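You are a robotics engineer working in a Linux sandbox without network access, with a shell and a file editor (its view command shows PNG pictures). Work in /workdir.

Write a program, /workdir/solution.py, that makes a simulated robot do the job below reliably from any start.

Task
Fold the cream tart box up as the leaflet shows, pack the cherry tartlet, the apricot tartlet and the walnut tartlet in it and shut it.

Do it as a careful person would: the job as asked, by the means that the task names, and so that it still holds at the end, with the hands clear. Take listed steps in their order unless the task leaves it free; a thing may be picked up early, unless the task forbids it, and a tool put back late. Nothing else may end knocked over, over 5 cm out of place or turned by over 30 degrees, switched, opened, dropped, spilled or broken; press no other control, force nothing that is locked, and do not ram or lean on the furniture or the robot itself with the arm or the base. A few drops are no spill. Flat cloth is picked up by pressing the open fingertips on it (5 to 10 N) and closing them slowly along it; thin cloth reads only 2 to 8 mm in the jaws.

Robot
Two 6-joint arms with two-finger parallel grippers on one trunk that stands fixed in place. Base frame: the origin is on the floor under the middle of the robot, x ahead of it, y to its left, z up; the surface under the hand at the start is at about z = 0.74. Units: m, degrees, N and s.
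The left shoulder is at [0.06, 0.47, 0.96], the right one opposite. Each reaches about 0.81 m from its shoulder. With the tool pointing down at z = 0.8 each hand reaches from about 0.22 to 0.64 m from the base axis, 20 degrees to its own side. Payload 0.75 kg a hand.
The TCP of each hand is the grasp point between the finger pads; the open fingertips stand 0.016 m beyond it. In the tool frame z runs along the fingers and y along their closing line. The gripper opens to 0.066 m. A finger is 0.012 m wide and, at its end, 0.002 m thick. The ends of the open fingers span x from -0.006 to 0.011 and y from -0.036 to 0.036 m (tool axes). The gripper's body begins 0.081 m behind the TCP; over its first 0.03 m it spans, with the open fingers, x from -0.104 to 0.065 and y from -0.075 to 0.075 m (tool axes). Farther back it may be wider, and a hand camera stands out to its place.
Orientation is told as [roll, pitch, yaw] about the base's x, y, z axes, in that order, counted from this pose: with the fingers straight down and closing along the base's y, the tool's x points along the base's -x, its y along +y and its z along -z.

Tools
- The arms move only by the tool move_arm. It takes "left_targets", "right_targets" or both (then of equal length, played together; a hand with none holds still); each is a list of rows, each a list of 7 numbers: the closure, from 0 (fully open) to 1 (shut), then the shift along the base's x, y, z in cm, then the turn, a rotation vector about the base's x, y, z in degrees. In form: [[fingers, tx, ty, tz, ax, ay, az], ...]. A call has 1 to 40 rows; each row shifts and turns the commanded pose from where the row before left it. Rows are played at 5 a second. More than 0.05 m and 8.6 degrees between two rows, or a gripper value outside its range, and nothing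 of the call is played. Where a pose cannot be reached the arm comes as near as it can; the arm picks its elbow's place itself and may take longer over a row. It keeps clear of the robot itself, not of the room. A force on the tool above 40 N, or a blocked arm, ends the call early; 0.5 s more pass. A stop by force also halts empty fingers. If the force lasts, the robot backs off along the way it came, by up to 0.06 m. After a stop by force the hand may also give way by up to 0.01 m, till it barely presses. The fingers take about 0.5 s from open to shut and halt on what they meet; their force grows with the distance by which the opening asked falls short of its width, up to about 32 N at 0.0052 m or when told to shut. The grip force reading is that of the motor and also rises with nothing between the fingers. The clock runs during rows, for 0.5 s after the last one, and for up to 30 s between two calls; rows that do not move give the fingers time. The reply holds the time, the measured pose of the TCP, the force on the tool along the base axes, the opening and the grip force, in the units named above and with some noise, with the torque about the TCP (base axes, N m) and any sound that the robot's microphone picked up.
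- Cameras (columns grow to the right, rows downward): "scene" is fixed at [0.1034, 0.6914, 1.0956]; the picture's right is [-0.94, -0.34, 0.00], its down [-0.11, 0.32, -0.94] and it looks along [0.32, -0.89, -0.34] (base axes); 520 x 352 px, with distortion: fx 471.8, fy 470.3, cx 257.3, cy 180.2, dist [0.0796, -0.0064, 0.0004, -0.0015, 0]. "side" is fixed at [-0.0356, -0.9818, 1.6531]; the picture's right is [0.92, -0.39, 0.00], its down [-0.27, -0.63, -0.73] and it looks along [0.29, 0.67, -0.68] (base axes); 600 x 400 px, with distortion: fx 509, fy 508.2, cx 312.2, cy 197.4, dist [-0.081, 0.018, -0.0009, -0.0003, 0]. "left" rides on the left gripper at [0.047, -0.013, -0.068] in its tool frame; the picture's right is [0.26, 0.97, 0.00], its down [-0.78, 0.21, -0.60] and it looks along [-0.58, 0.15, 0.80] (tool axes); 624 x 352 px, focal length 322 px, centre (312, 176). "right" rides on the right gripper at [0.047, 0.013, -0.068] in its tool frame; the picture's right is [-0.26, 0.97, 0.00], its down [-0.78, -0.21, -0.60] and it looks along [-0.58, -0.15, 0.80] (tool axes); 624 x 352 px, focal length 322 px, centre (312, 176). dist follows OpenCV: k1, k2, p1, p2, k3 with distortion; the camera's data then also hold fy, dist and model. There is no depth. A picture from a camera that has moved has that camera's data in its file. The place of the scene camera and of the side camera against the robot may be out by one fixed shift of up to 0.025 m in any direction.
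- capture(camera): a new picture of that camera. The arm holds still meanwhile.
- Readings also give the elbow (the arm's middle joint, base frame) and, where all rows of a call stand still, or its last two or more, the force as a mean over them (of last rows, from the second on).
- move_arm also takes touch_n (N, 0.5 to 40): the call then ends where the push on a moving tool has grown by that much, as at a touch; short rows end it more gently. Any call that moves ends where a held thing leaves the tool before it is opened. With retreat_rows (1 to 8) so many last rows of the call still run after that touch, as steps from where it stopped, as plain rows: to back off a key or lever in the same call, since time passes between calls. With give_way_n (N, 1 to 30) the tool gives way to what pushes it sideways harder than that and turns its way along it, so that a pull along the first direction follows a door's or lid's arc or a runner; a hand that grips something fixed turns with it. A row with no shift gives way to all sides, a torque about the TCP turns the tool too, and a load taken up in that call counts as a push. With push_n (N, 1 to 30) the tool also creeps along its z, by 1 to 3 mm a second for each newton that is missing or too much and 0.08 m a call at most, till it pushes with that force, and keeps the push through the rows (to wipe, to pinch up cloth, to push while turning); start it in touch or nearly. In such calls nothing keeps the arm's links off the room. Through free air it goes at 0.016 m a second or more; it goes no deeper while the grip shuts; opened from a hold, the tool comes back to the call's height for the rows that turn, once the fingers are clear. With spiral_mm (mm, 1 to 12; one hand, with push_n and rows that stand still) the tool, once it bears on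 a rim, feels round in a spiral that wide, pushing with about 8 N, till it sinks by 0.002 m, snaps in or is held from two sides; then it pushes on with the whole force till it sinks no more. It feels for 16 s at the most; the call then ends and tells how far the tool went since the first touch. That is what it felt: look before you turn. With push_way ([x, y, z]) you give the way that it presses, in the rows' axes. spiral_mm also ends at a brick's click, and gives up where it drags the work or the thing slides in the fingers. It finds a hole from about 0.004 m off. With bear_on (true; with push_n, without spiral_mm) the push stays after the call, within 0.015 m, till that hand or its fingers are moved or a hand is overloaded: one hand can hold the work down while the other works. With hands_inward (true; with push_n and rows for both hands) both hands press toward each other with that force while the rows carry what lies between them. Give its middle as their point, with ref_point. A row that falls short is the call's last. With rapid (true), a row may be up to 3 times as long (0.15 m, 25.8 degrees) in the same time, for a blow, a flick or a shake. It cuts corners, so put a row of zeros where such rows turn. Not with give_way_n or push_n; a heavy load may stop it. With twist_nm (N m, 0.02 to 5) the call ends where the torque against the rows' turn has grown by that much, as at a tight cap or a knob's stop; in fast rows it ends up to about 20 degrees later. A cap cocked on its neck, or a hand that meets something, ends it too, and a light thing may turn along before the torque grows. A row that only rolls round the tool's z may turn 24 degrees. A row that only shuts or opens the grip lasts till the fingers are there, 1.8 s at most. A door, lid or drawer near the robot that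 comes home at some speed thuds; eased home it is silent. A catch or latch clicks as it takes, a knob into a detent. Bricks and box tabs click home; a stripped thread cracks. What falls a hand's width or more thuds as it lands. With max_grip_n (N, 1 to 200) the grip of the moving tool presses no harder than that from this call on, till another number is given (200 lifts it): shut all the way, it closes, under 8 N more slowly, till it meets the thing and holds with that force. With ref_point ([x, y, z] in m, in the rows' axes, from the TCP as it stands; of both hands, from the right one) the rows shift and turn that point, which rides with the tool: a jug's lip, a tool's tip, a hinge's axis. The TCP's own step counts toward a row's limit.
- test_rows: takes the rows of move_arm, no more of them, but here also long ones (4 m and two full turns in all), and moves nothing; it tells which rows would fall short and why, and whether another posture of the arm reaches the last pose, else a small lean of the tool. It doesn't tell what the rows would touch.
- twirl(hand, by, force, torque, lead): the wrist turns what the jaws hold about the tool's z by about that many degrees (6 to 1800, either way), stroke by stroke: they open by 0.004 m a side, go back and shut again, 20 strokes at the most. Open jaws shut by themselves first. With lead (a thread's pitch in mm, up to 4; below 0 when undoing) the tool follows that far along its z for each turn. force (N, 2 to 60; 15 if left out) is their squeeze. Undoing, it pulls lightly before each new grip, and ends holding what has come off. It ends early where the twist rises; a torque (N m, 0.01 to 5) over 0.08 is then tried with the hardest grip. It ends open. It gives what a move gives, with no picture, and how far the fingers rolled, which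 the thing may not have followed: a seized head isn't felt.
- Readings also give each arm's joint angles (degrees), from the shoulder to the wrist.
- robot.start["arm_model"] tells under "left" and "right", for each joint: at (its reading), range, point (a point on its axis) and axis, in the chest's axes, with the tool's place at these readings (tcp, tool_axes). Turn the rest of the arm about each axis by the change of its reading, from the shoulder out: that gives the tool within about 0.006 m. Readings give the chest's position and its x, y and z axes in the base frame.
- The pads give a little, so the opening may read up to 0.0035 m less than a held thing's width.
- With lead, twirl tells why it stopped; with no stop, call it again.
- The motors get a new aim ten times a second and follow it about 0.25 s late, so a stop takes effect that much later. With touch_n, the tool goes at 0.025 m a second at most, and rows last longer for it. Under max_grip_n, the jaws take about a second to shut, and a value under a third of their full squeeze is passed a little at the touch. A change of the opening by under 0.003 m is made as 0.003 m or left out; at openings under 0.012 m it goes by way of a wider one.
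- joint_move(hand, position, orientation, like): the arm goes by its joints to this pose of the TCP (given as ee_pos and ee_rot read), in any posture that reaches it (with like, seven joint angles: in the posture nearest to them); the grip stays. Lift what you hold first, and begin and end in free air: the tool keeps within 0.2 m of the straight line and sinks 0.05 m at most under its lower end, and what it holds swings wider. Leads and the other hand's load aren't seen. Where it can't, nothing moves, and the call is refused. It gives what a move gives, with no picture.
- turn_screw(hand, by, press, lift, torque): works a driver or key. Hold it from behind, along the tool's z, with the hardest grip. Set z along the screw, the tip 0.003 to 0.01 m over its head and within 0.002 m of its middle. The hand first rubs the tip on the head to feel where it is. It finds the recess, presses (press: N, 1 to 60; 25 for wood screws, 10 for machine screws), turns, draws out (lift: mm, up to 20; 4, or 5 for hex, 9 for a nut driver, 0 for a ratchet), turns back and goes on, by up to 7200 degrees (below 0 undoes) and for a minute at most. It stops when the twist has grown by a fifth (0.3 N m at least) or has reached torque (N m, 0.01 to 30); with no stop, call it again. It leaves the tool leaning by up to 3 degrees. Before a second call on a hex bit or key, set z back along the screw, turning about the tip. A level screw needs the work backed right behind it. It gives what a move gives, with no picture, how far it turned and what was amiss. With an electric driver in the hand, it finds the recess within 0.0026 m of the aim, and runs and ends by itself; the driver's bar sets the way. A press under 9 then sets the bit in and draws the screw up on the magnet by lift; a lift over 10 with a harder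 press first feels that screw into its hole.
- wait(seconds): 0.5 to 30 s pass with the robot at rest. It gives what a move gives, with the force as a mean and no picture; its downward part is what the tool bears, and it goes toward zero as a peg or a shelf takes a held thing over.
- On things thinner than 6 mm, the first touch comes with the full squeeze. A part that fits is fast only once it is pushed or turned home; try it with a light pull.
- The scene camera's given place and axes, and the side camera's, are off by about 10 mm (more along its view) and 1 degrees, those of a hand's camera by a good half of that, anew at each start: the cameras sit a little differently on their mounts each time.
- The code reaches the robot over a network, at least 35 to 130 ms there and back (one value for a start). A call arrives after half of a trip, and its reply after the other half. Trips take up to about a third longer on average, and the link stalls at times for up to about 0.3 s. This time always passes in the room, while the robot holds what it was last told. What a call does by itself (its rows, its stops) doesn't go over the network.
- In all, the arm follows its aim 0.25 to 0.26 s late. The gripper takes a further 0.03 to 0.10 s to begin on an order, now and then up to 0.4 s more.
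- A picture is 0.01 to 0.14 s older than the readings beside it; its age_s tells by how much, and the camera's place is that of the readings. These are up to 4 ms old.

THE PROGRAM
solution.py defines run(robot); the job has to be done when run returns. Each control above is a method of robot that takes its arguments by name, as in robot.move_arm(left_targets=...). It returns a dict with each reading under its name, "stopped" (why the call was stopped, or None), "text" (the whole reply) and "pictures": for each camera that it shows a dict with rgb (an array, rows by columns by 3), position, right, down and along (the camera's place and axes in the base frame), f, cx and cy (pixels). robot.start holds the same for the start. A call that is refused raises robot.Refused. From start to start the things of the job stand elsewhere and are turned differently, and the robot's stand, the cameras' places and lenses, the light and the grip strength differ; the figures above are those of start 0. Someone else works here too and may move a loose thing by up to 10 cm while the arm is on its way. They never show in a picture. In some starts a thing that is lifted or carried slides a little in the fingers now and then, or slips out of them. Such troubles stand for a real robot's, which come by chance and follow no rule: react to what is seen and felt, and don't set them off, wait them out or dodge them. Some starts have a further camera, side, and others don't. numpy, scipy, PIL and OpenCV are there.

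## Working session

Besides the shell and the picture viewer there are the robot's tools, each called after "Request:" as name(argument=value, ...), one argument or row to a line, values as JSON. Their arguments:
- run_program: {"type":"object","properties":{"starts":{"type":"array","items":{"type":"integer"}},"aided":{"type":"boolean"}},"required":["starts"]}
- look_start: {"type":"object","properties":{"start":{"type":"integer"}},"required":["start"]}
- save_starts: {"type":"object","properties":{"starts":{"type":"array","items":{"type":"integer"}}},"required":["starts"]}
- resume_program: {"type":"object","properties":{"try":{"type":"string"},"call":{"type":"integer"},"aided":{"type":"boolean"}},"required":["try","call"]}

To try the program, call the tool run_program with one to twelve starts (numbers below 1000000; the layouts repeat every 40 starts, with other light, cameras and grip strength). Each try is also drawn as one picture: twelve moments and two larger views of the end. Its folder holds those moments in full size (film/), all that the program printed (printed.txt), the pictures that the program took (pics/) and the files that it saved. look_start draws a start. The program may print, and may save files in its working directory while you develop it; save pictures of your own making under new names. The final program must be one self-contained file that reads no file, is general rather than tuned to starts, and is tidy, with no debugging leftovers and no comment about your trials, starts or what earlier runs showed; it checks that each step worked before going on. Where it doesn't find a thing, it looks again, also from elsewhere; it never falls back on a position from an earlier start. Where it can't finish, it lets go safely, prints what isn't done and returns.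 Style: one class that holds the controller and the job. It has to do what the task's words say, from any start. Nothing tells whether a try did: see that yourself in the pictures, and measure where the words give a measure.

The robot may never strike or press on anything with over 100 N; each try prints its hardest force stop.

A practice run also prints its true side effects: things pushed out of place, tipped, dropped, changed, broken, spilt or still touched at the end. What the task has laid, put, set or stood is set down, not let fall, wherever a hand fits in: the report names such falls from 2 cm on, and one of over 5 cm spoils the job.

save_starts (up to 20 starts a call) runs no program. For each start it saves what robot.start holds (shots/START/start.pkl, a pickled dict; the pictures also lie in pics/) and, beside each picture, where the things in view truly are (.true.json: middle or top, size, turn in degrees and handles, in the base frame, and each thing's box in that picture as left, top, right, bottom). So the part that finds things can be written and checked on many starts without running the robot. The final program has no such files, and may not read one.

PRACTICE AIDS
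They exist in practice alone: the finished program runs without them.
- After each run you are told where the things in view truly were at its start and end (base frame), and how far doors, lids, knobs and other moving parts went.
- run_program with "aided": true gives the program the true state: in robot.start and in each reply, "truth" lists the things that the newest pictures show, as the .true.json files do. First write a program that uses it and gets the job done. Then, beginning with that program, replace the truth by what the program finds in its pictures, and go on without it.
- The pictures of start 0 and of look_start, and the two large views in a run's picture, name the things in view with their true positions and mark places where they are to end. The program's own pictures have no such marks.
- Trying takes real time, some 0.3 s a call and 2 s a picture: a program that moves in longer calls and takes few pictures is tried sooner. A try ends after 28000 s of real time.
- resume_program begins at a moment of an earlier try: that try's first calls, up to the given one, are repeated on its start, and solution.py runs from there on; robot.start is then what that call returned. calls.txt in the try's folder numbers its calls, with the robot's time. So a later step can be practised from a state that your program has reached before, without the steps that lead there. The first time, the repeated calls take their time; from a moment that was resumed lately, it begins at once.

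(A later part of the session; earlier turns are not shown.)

View /workdir/v/a.png

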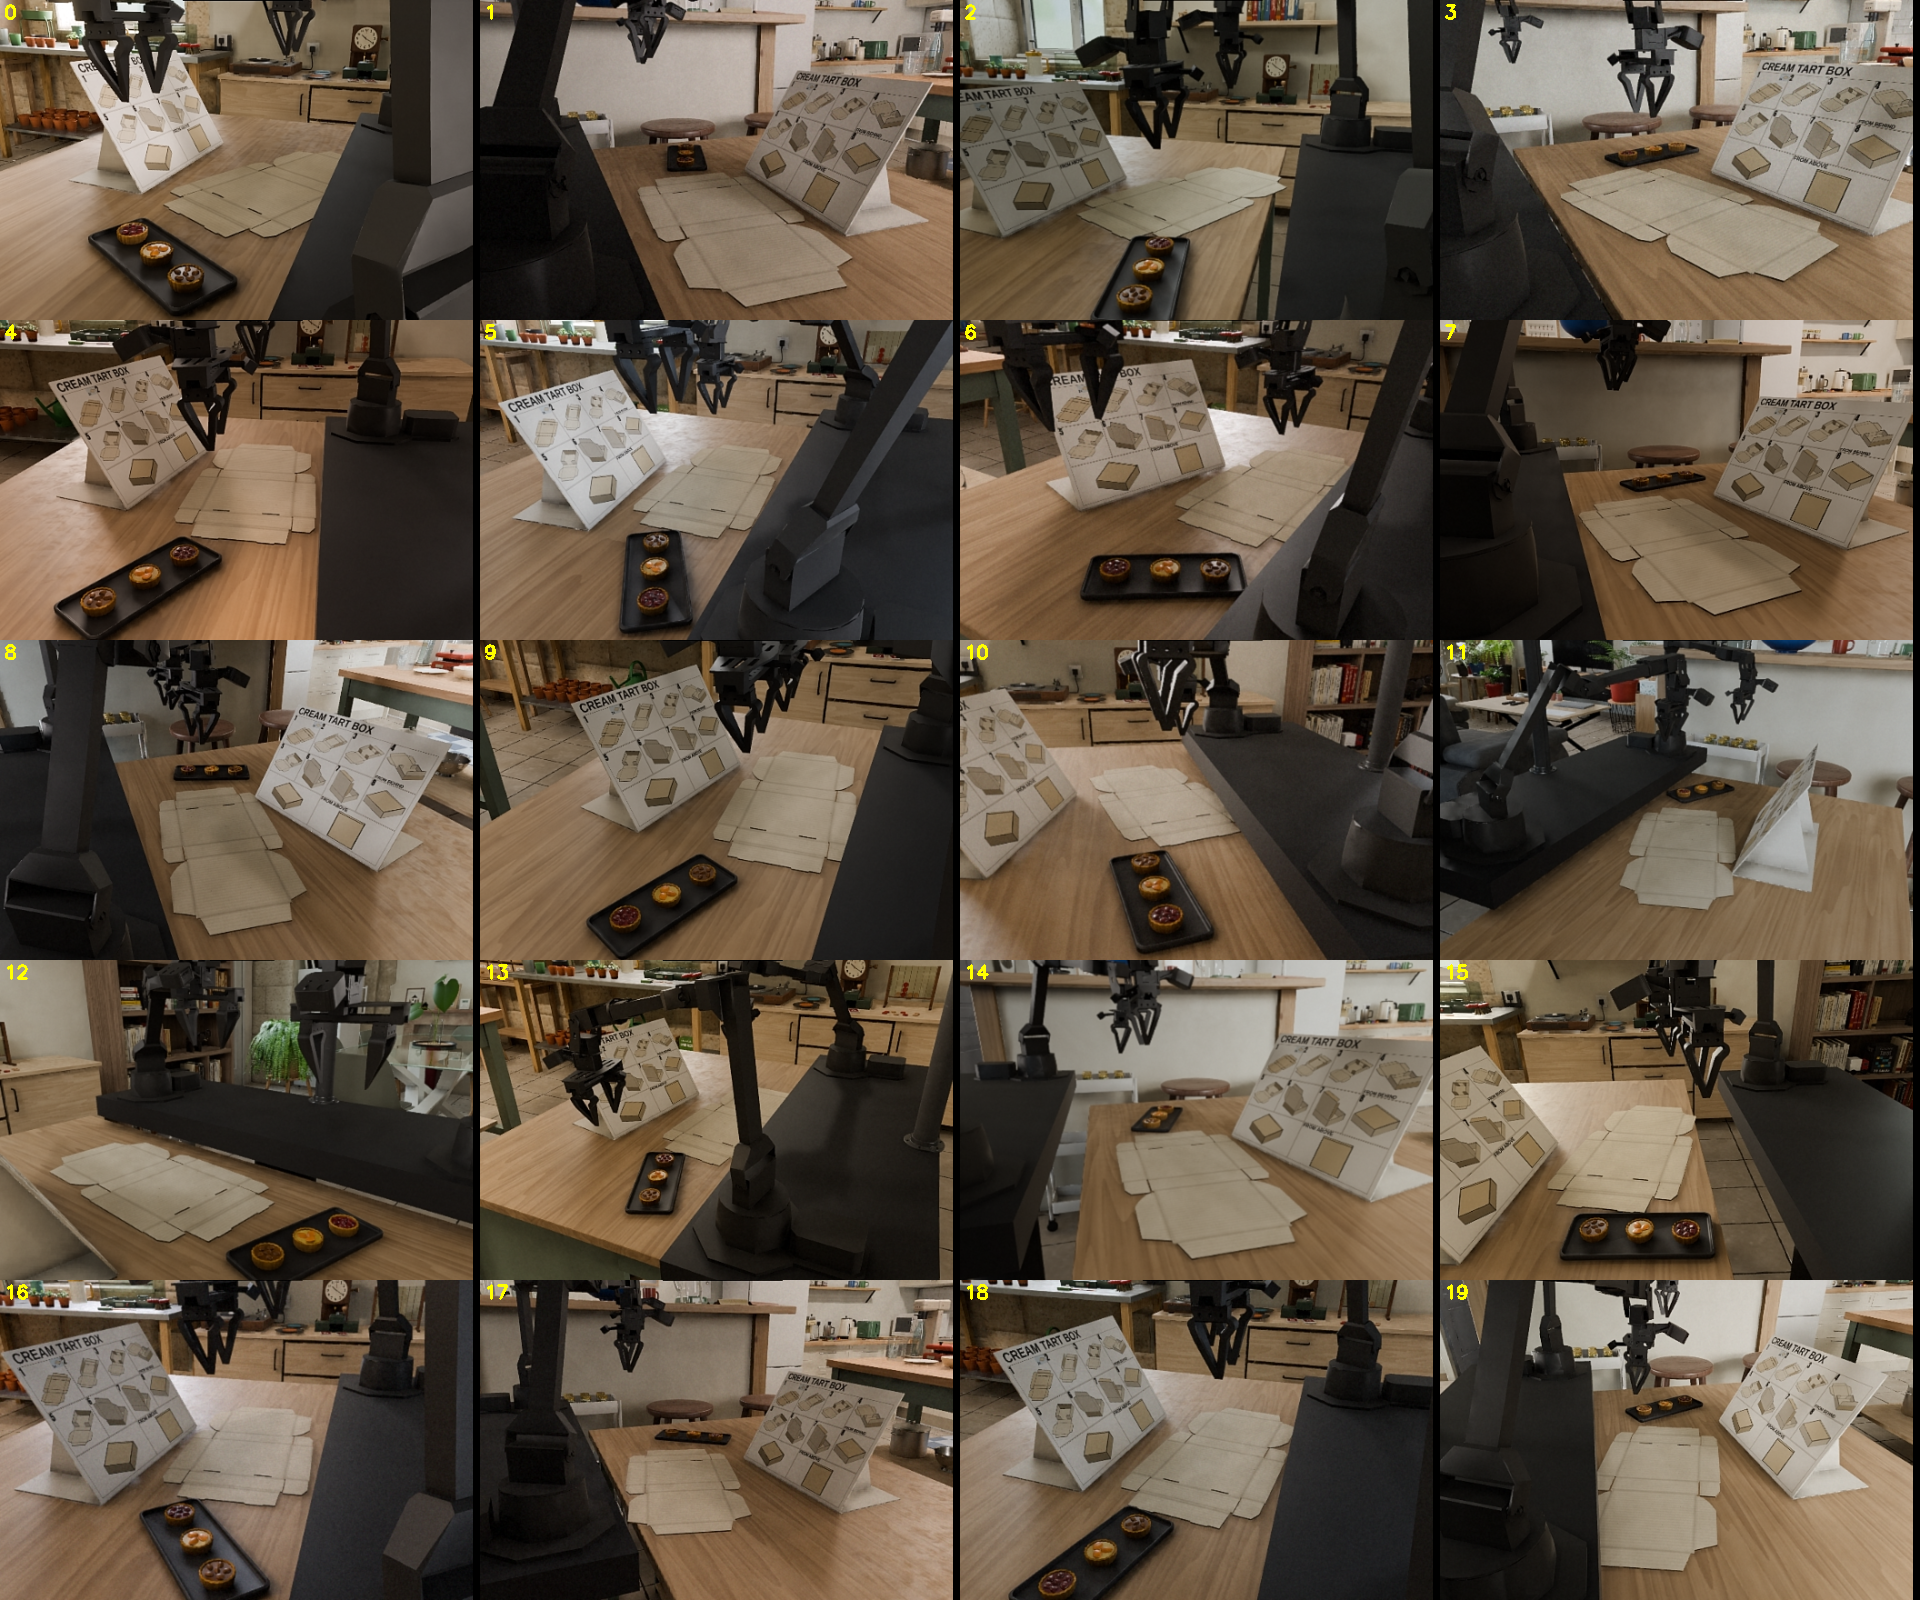

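View /workdir/v/b.png

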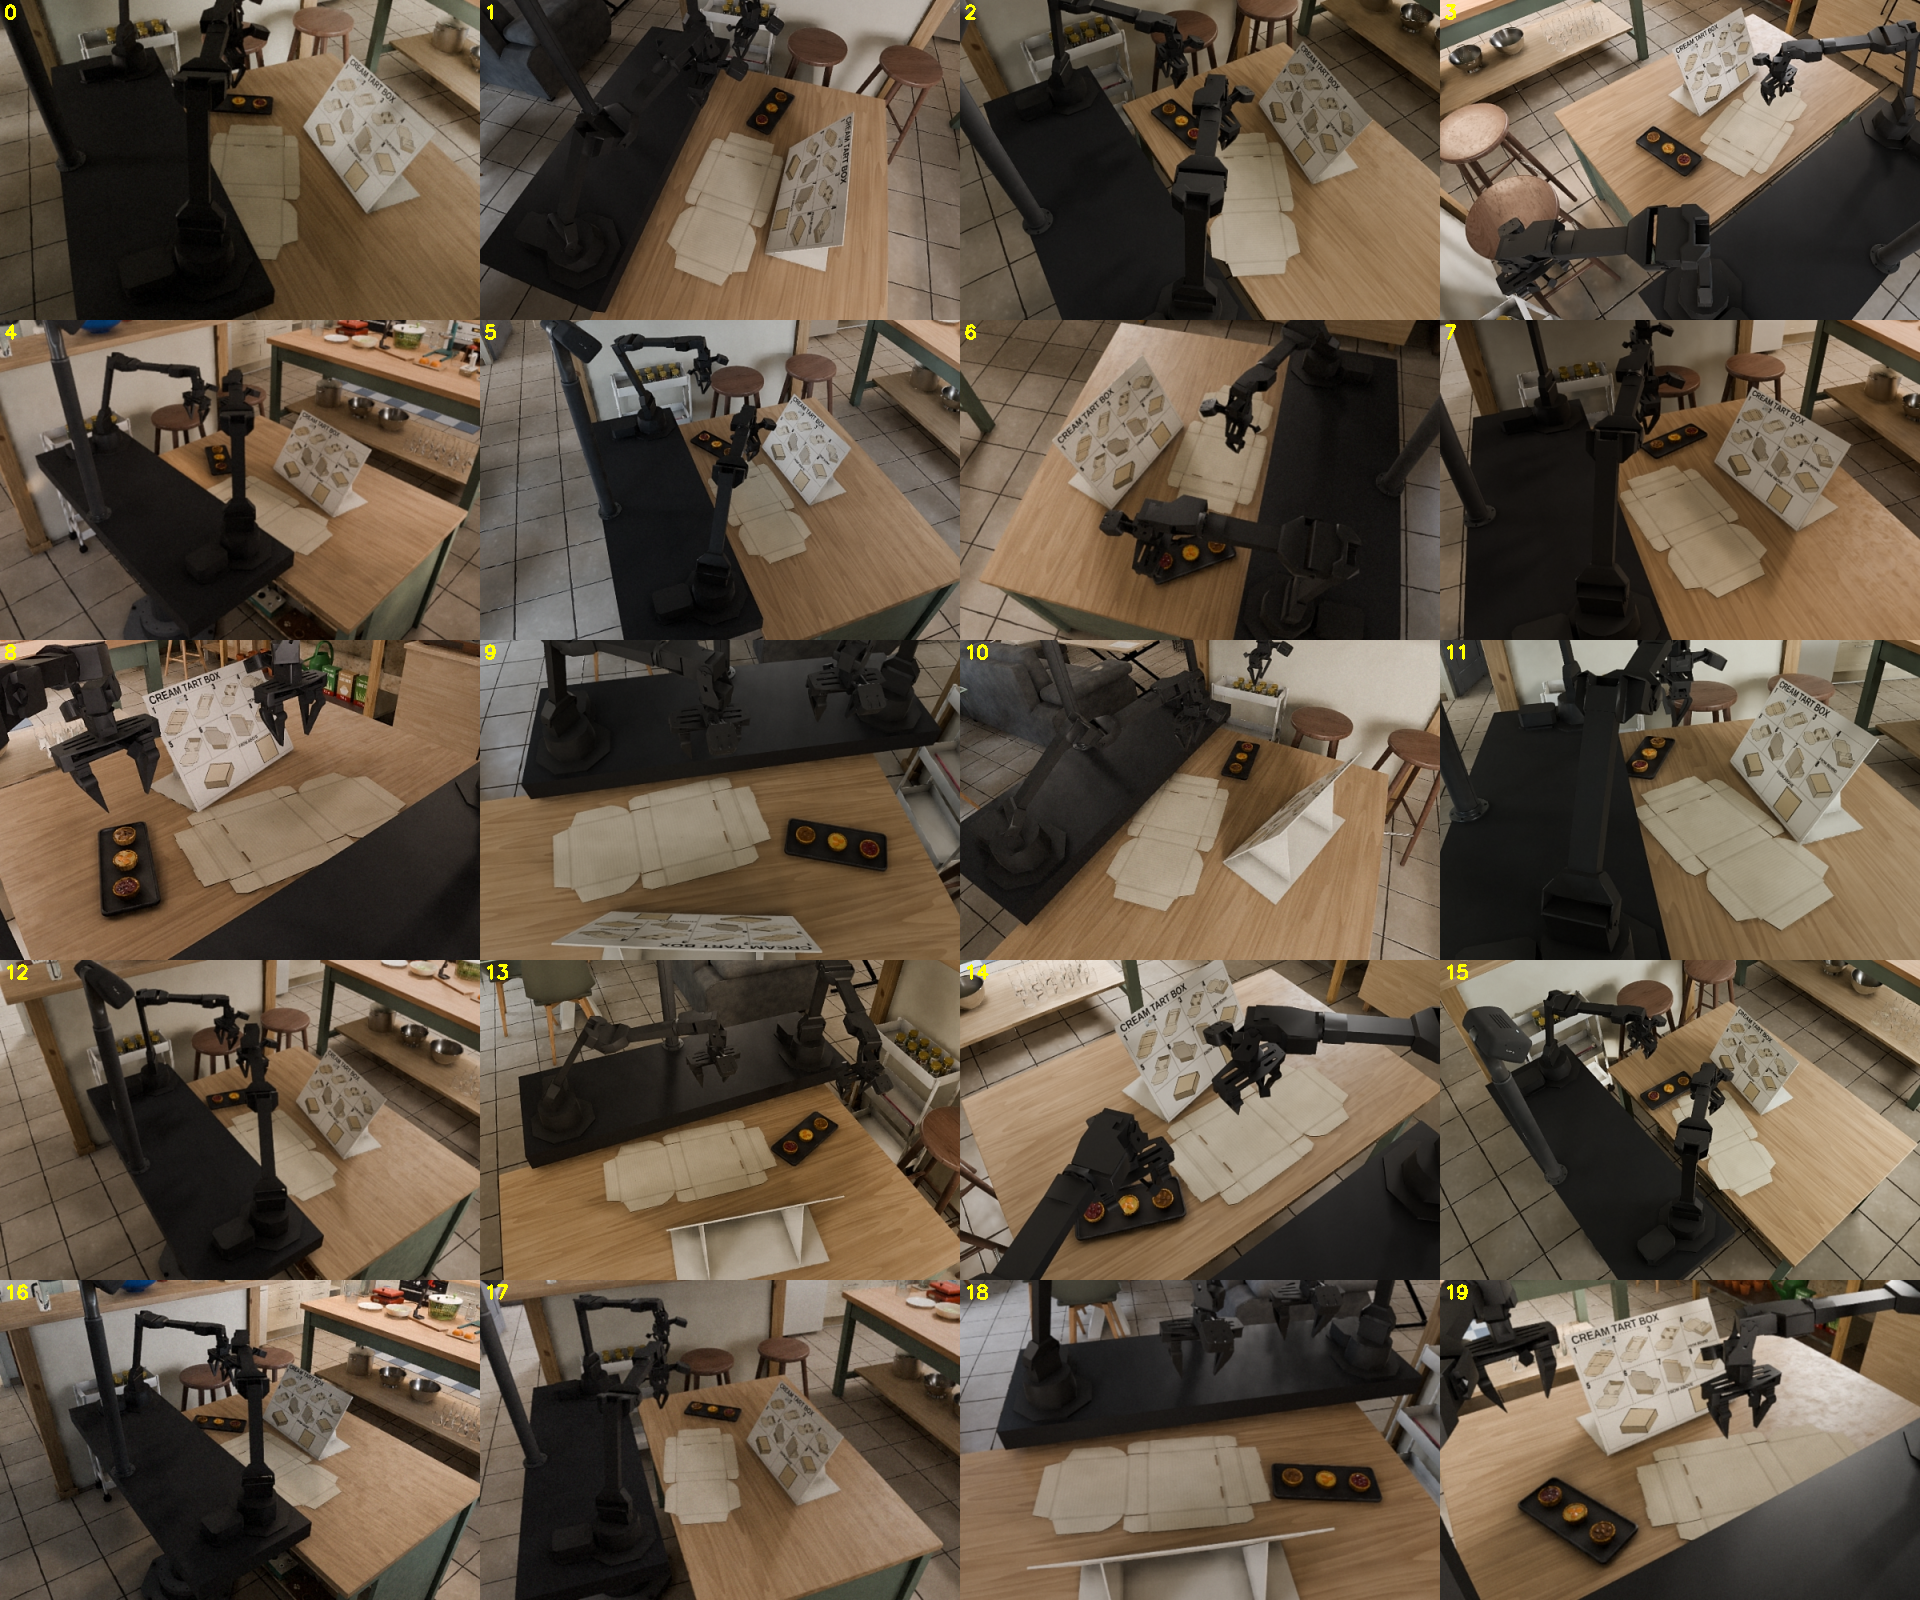

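```bash
cd /workdir && cat > dev/base0.py <<'E'
import numpy as np, cv2, time, pickle
from scipy.spatial.transform import Rotation as Rot
R0=np.diag([-1.,1,-1])
def rpy(r): return Rot.from_euler('xyz',r,degrees=True).as_matrix()@R0
class C:
    def __init__(s,robot):
        s.r=robot; s.last=robot.start
        s.p={h:np.array(s.last[h+'_ee_pos']) for h in('left','right')}
        s.R={h:rpy(s.last[h+'_ee_rot']) for h in('left','right')}
        s.g={'left':0,'right':0}
    def go(s,h,p=None,R=None,g=None,step=0.03,astep=7,hold=0,**kw):
        p=s.p[h] if p is None else np.array(p,float); R=s.R[h] if R is None else R; g=s.g[h] if g is None else g
        d=p-s.p[h]; w=Rot.from_matrix(R@s.R[h].T).as_rotvec(degrees=True)
        n=max(1,int(np.ceil(max(np.linalg.norm(d)/step,np.linalg.norm(w)/astep))))
        rows=[[g,*(100*d/n),*(w/n)] for i in range(n)]+[[g,0,0,0,0,0,0]]*hold
        for i in range(0,len(rows),40):
            s.last=s.r.move_arm(**{h+'_targets':[[float(x) for x in r] for r in rows[i:i+40]]},**kw)
        s.p[h],s.R[h],s.g[h]=p,R,g
        L=s.last
        print(h,'cmd',p.round(4),'err',(1000*(L[h+'_ee_pos']-p)).round(1),'rerr',Rot.from_matrix(rpy(L[h+'_ee_rot'])@R.T).as_rotvec(degrees=True).round(1),'F',L[h+'_contact_force'],L['stopped'],L['clock'],list(L['pictures']))
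        return L
E
cat dev/base0.py > solution.py; cat >> solution.py <<'E'
def run(robot):
    c=C(robot)
    print([a for a in dir(robot) if not a.startswith('_')])
    t=time.time()
    L=c.go('left',[0.35,0.35,1.0],rpy([0,0,0]))
    print(L['text']); print(L.keys()); print(time.time()-t)
    c.go('right',[0.42,-0.10,1.03],rpy([0,-15,0]))
    t=time.time()
    L=robot.capture(camera='right'); print(L['text'],L.keys()); print(time.time()-t)
    c.go('right',[0.52,-0.02,1.0],rpy([0,-15,0]))
    robot.capture(camera='right')
    c.go('right',[0.52,-0.17,1.0],rpy([0,-15,0]))
    robot.capture(camera='right')
    c.go('right',[0.36,-0.15,1.03],rpy([0,30,0]))
    L=robot.capture(camera='right')
    c.go('right',[0.36,-0.35,1.03],rpy([0,30,0]))
    L=robot.capture(camera='right')
    for t in L.get('truth',[]): print(t)
    L=robot.capture(camera='scene')
    L=robot.capture(camera='side')
    print(robot.test_rows(right_targets=[[0,0,0,-20,0,0,0],[0,60,0,0,0,0,0]]))
E
```

```text
(no output)
```

Request:
run_program(
  starts=[8],
  aided=true,
)

```text
start 8: the program ran to its end; ended at 10 s after 14 calls; force stops 0; side effects: none; picture: runs/003_start8/film.png
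truly, at the start (base frame, m): cream tart box middle [0.391, -0.061, 0.741], turned 169.0 degrees; cherry tartlet middle [0.416, 0.274, 0.754], turned -110.0 degrees; cream tart box inside top [0.391, -0.063, 0.743], turned 169.0 degrees; apricot tartlet middle [0.492, 0.242, 0.754], turned -70.0 degrees; walnut tartlet middle [0.567, 0.21, 0.754], turned -30.0 degrees; cream tart box right side middle [0.271, -0.039, 0.741], turned to 0.0 degrees (shut 90.0, open 0.0); cream tart box back wall middle [0.37, -0.176, 0.741], turned to -0.0 degrees (shut 90.0, open 0.0); black baking tray middle [0.492, 0.242, 0.746], turned -110.0 degrees; cream tart box right back ear middle [0.25, -0.153, 0.741], turned to 0.0 degrees (shut 90.0, open 0.0); cream tart box inner wall middle [0.423, 0.109, 0.741], turned to 0.0 degrees (shut 90.0, open 0.0); cream tart box front wall middle [0.413, 0.054, 0.741], turned to -0.0 degrees (shut 90.0, open 0.0); cream tart box right front ear middle [0.292, 0.077, 0.741], turned to -0.0 degrees (shut 90.0, open 0.0); cream tart box left side middle [0.512, -0.083, 0.741], turned to 0.0 degrees (shut 90.0, open 0.0); cream tart box wall top middle [0.418, 0.082, 0.741], turned to -0.0 degrees (shut 90.0, open 0.0); cream tart box left back ear middle [0.491, -0.198, 0.741], turned to 0.0 degrees (shut 90.0, open 0.0); cream tart box lid middle [0.35, -0.285, 0.741], turned to 0.0 degrees (shut 90.0, open 0.0)
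truly, at the end (base frame, m): cream tart box middle [0.391, -0.061, 0.741], turned 169.0 degrees; cherry tartlet middle [0.416, 0.274, 0.754], turned -110.0 degrees; cream tart box inside top [0.391, -0.063, 0.743], turned 169.0 degrees; apricot tartlet middle [0.492, 0.242, 0.754], turned -70.0 degrees; walnut tartlet middle [0.567, 0.21, 0.754], turned -30.0 degrees; cream tart box lid flap middle [0.33, -0.391, 0.741], turned to 0.0 degrees (shut 90.0, open 0.0); black baking tray middle [0.492, 0.242, 0.746], turned -110.0 degrees; cream tart box lid middle [0.35, -0.285, 0.741], turned to 0.0 degrees (shut 90.0, open 0.0); cream tart box right lid wing middle [0.238, -0.268, 0.741], turned to 0.0 degrees (shut 90.0, open 0.0); cream tart box left lid wing middle [0.46, -0.309, 0.741], turned to 0.0 degrees (shut 90.0, open 0.0); cream tart box inner wall middle [0.423, 0.109, 0.741], turned to 0.0 degrees (shut 90.0, open 0.0); cream tart box back wall middle [0.37, -0.176, 0.741], turned to -0.0 degrees (shut 90.0, open 0.0); cream tart box wall top middle [0.418, 0.082, 0.741], turned to -0.0 degrees (shut 90.0, open 0.0); cream tart box right front ear middle [0.292, 0.077, 0.741], turned to -0.0 degrees (shut 90.0, open 0.0); cream tart box right back ear middle [0.25, -0.153, 0.741], turned to 0.0 degrees (shut 90.0, open 0.0); cream tart box front wall middle [0.413, 0.054, 0.741], turned to -0.0 degrees (shut 90.0, open 0.0)
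truly, parts that move: cream tart box right side turns from 90 (shut) to 0 (open) degrees: 0 at the start, 0 to 0 on the way, 0 at the end; cream tart box back wall turns from 90 (shut) to 0 (open) degrees: -0 at the start, -0 to -0 on the way, -0 at the end; cream tart box right back ear turns from 90 (shut) to 0 (open) degrees: 0 at the start, 0 to 0 on the way, 0 at the end; cream tart box inner wall turns from 90 (shut) to 0 (open) degrees: 0 at the start, 0 to 0 on the way, 0 at the end; cream tart box front wall turns from 90 (shut) to 0 (open) degrees: -0 at the start, -0 to -0 on the way, -0 at the end; cream tart box right front ear turns from 90 (shut) to 0 (open) degrees: -0 at the start, -0 to -0 on the way, -0 at the end; cream tart box left side turns from 90 (shut) to 0 (open) degrees: 0 at the start, 0 to 0 on the way, 0 at the end; cream tart box wall top turns from 90 (shut) to 0 (open) degrees: -0 at the start, -0 to -0 on the way, -0 at the end
': [0.05, 0.05, 0.019], 'yaw': -70.0, 'tilt': 0, 'foot_top_z': [0.745, 0.764]}, {'name': 'walnut tartlet', 'centre': [0.567, 0.21, 0.754], 'size': [0.05, 0.05, 0.019], 'yaw': -30.0, 'tilt': 0, 'foot_top_z': [0.745, 0.764]}, {'name': 'cream tart box lid flap', 'centre': [0.33, -0.391, 0.741], 'handles': [[0.328, -0.404, 0.741]], 'moves': 'turns', 'axis': [-0.98, 0.18, 0.0], 'pivot': [0.334, -0.37, 0.741], 'now': 0.0, 'shut_open': [90.0, 0.0]}, {'name': 'black baking tray', 'centre': [0.492, 0.242, 0.746], 'size': [0.11, 0.26, 0.012], 'yaw': -110.0, 'tilt': 0, 'foot_top_z': [0.74, 0.752]}, {'name': 'cream tart box lid', 'centre': [0.35, -0.285, 0.741], 'moves': 'turns', 'axis': [-0.98, 0.18, 0.0], 'pivot': [0.366, -0.2, 0.741], 'now': 0.0, 'shut_open': [90.0, 0.0]}, {'name': 'cream tart box right lid wing', 'centre':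 [0.238, -0.268, 0.741], 'handles': [[0.222, -0.277, 0.741]], 'moves': 'turns', 'axis': [0.18, 0.98, 0.0], 'pivot': [0.258, -0.269, 0.741], 'now': 0.0, 'shut_open': [90.0, 0.0]}, {'name': 'cream tart box left lid wing', 'centre': [0.46, -0.309, 0.741], 'handles': [[0.472, -0.323, 0.741]], 'moves': 'turns', 'axis': [-0.18, -0.98, 0.0], 'pivot': [0.441, -0.302, 0.741], 'now': 0.0, 'shut_open': [90.0, 0.0]}, {'name': 'cream tart box inner wall', 'centre': [0.423, 0.109, 0.741], 'handles': [[0.426, 0.126, 0.741]], 'moves': 'turns', 'axis': [0.98, -0.18, 0.0], 'pivot': [0.418, 0.085, 0.741], 'now': 0.0, 'shut_open': [90.0, 0.0]}, {'name': 'cream tart box back wall', 'centre': [0.37, -0.176, 0.741], 'moves': 'turns', 'axis': [-0.98, 0.18, 0.0], 'pivot': [0.375, -0.151, 0.741], 'now': -0.0, 'shut_open': [90.0, 0.0]}, {'name': 'cream tart box wall top', 'centre': [0.418, 0.082, 0.741], 'moves': 'turns', 'axis': [0.98, -0.18, 0.0], 'pivot': [0.417, 0.078, 0.741], 'now': -0.0, 'shut_open': [90.0, 0.0]}, {'name': 'cream tart box right front ear', 'centre': [0.292, 0.077, 0.741], 'handles': [[0.301, 0.098, 0.741]], 'moves': 'turns', 'axis': [0.98, -0.18, 0.0], 'pivot': [0.286, 0.048, 0.741], 'now': -0.0, 'shut_open': [90.0, 0.0]}, {'name': 'cream tart box right back ear', 'centre': [0.25, -0.153, 0.741], 'handles': [[0.25, -0.175, 0.741]], 'moves': 'turns', 'axis': [-0.98, 0.18, 0.0], 'pivot': [0.254, -0.125, 0.741], 'now': 0.0, 'shut_open': [90.0, 0.0]}, {'name': 'cream tart box front wall', 'centre': [0.413, 0.054, 0.741], 'moves': 'turns', 'axis': [0.98, -0.18, 0.0], 'pivot': [0.408, 0.029, 0.741], 'now': -0.0, 'shut_open': [90.0, 0.0]}], 'pictures': {}}
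```

```bash
cd /workdir && ls -R runs/003_start8 | head -70; cut -c1-400 runs/003_start8/printed.txt | grep -v "^{'name" | head -90; cat runs/003_start8/calls.txt | cut -c1-200
```

```text
runs/003_start8:
calls.txt
film
film.png
pics
printed.txt
solution.py

runs/003_start8/film:
00_0s.png
01_0s.png
02_6s.png
03_6s.png
04_6s.png
05_6s.png
06_10s.png
07_10s.png
08_10s.png
09_10s.png
10_10s.png
11_10s.png

runs/003_start8/pics:
000_left.json
000_left.png
000_right.json
000_right.png
000_scene.json
000_scene.png
000_side.json
000_side.png
003_right.json
003_right.png
005_right.json
005_right.png
008_right.json
008_right.png
010_right.json
010_right.png
012_right.json
012_right.png
013_scene.json
013_scene.png
014_side.json
014_side.png
['Refused', 'start']
left cmd [0.35 0.35 1.  ] err [ 1.8 -3.   1.1] rerr [0.1 0.4 0.2] F [4.5, -3.0, 1.2] None 1.5 []
clock: 1.5
left_ee_pos: [0.3518, 0.347, 1.0011]
left_ee_rot: [0.1, 0.4, 0.2]
left_contact_force: [4.5, -3.0, 1.2]
left_ft_torque: [0.03, 0.04, 0.03]
left_finger_gap: 0.0659
left_grasp_force: 0.0
left_joint angles: [22.8, -6.5, 0.0, 108.9, 0.1, 78.1, 23.0]
left_elbow: [0.0832, 0.4599, 1.2651]
right_ee_pos: [0.3443, -0.0735, 1.0002]
right_ee_rot: [-1.2, 0.6, 0.4]
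right_contact_force: [1.9, 2.9, 1.7]
right_ft_torque: [-0.03, 0.07, 0.04]
right_finger_gap: 0.0659
right_grasp_force: 0.0
right_joint angles: [54.4, 27.9, 0.0, 61.7, -0.2, 91.9, 54.0]
right_elbow: [0.1721, -0.313, 1.1971]
left joints allow a turn about the tool's z of: [190.0, -150.0]
chest position: [0.0001, -0.0, 0.9602]
chest axes: [[1.0, 0.0, 0.0], [0.0, 1.0, 0.0], [0.0, 0.0, 1.0]]
dict_keys(['stopped', 'text', 'clock', 'left_ee_pos', 'left_ee_rot', 'left_contact_force', 'left_ft_torque', 'left_finger_gap', 'left_grasp_force', 'left_joint angles', 'left_elbow', 'right_ee_pos', 'right_ee_rot', 'right_contact_force', 'right_ft_torque', 'right_finger_gap', 'right_grasp_force', 'right_joint angles', 'right_elbow', "left joints allow a turn about the tool's z of", 'chest position
1.3074376583099365
right cmd [ 0.42 -0.1   1.03] err [ -1.4   0.6 -11.1] rerr [-1.   1.3  0.2] F [0.8, 2.1, -1.6] None 2.6 []
taken dict_keys(['stopped', 'text', 'taken', 'truth', 'pictures'])
0.8196372985839844
right cmd [ 0.52 -0.02  1.  ] err [-45.3 -32.6   8.5] rerr [-0.1  0.5  0.4] F [-4.2, -4.8, -1.9] None 4.0 []
right cmd [ 0.52 -0.17  1.  ] err [-41.2 -30.9   7.2] rerr [-0.   0.6  0.1] F [6.4, 5.3, 1.4] None 5.8 []
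right cmd [ 0.36 -0.15  1.03] err [-39.  -32.9  19.6] rerr [ 0.6 -0.9 -0.5] F [1.6, 0.5, 2.4] None 7.8 []
right cmd [ 0.36 -0.35  1.03] err [-40.9 -30.8  16.6] rerr [ 0.8 -0.  -0.7] F [4.5, 1.3, 0.6] None 9.8 []
{'stopped': None, 'text': 'right hand would fall short: row 2 (row 2: joint 2 at its end (1 is at the shoulder); short by 0.359 m and 0.0 degrees; no clear posture reaches the last pose from here)', 'right hand would fall short': 'row 2 (row 2: joint 2 at its end (1 is at the shoulder); short by 0.359 m and 0.0 degrees; no clear posture reaches the last pose from here)', 'truth': [{'name': 'cream 
1 1.5 s move_arm
2 2.6 s move_arm
3 2.7 s capture
4 4.0 s move_arm
5 4.0 s capture
6 5.8 s move_arm
7 5.8 s capture
8 7.8 s move_arm
9 7.8 s capture
10 9.8 s move_arm
11 9.8 s capture
12 9.9 s capture
13 9.9 s capture
14 10.0 s test_rows
```

```bash
cd /workdir && python3 -c "
import cv2,numpy as np
P='runs/003_start8/pics/'
ims=[cv2.resize(cv2.imread(P+f)[::-1,::-1],None,fx=1.5,fy=1.5,interpolation=cv2.INTER_CUBIC) for f in ['005_right.png','008_right.png','010_right.png','012_right.png']]
cv2.imwrite('v/a.png',np.vstack([np.hstack(ims[:2]),np.hstack(ims[2:])]))
"
```

```text
(no output)
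```

View /workdir/v/a.png

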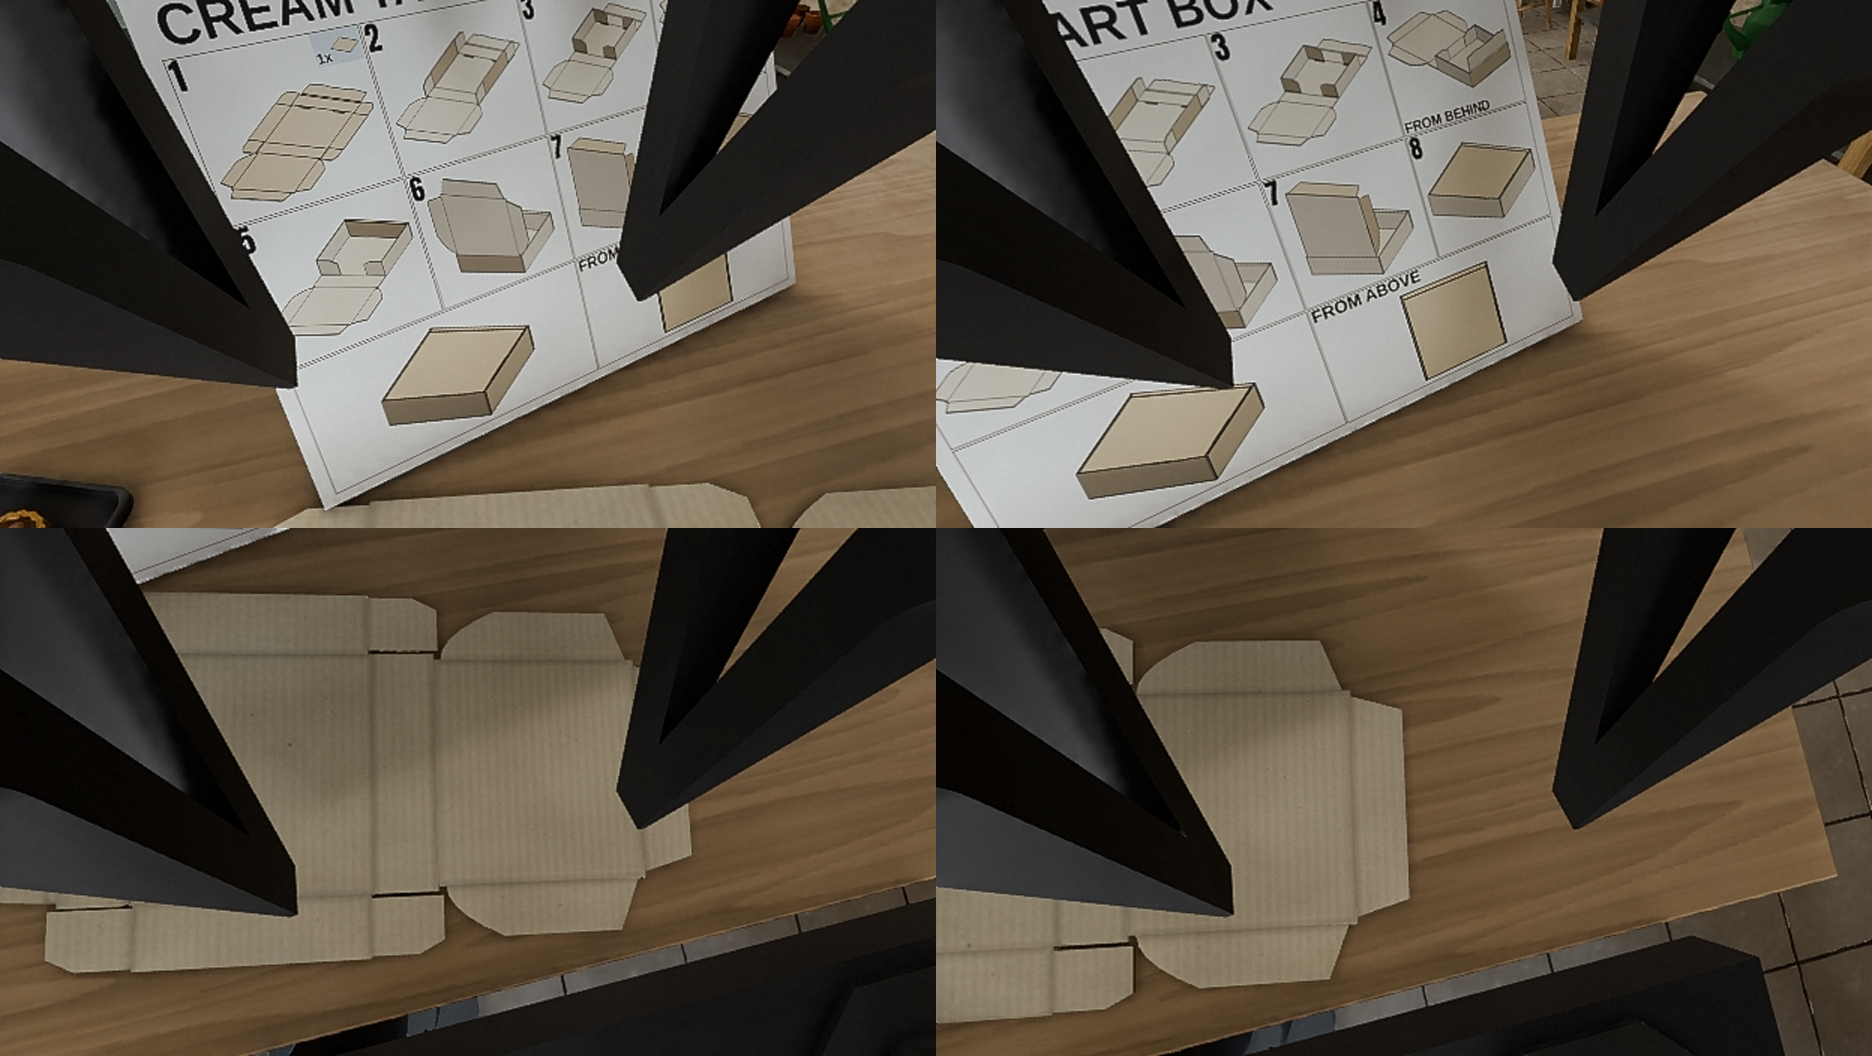

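```bash
cd /workdir && python3 -c "
import cv2,numpy as np
P='runs/003_start8/pics/'
a=cv2.imread(P+'005_right.png')[::-1,::-1][0:290,110:440]
b=cv2.imread(P+'008_right.png')[::-1,::-1][0:290,90:420]
cv2.imwrite('v/a.png',cv2.resize(np.hstack([a,b]),None,fx=3,fy=3,interpolation=cv2.INTER_CUBIC))
"
cat > dev/geo.py <<'E'
import numpy as np, cv2, json
def loadcam(f):
    c=json.load(open(f[:-4]+'.json')); c['rgb']=cv2.imread(f)[:,:,::-1].copy(); return c
def project(c,P):
    P=np.asarray(P,float); d=P-np.array(c['position'])
    z=d@np.array(c['along']); x=d@np.array(c['right'])/z; y=d@np.array(c['down'])/z
    if 'dist' in c:
        k1,k2,p1,p2,k3=c['dist']; r2=x*x+y*y; k=1+k1*r2+k2*r2*r2+k3*r2**3
        x,y=x*k+2*p1*x*y+p2*(r2+2*x*x),y*k+p1*(r2+2*y*y)+2*p2*x*y
    return np.stack([c['cx']+c['f']*x,c['cy']+c.get('fy',c['f'])*y],-1)
def rect(c,o,yaw,ur,vr,res=0.001,z=0.743):
    u=np.arange(ur[0],ur[1],res); v=np.arange(vr[0],vr[1],res)
    V,U=np.meshgrid(v[::-1],u[::-1]); a=np.radians(yaw)
    P=np.stack([o[0]+U*np.cos(a)-V*np.sin(a),o[1]+U*np.sin(a)+V*np.cos(a),np.full_like(U,z)],-1)
    m=project(c,P).astype(np.float32)
    return cv2.remap(c['rgb'],m[...,0],m[...,1],cv2.INTER_CUBIC)
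E
python3 - <<'E'
import sys;sys.path.insert(0,'/workdir/dev')
from geo import *
ims=[]
for f,o,yaw in [('shots/8/pics/000_side.png',(0.391,-0.061),-10.5),('runs/003_start8/pics/010_right.png',(0.391,-0.061),-10.5)]:
    c=loadcam('/workdir/'+f)
    r=rect(c,o,yaw,(-0.18,0.18),(-0.40,0.24),0.0004)
    ims.append(r[:,:,::-1])
cv2.imwrite('/workdir/v/b.png',np.vstack(ims))
E
```

```text
(no output)
```

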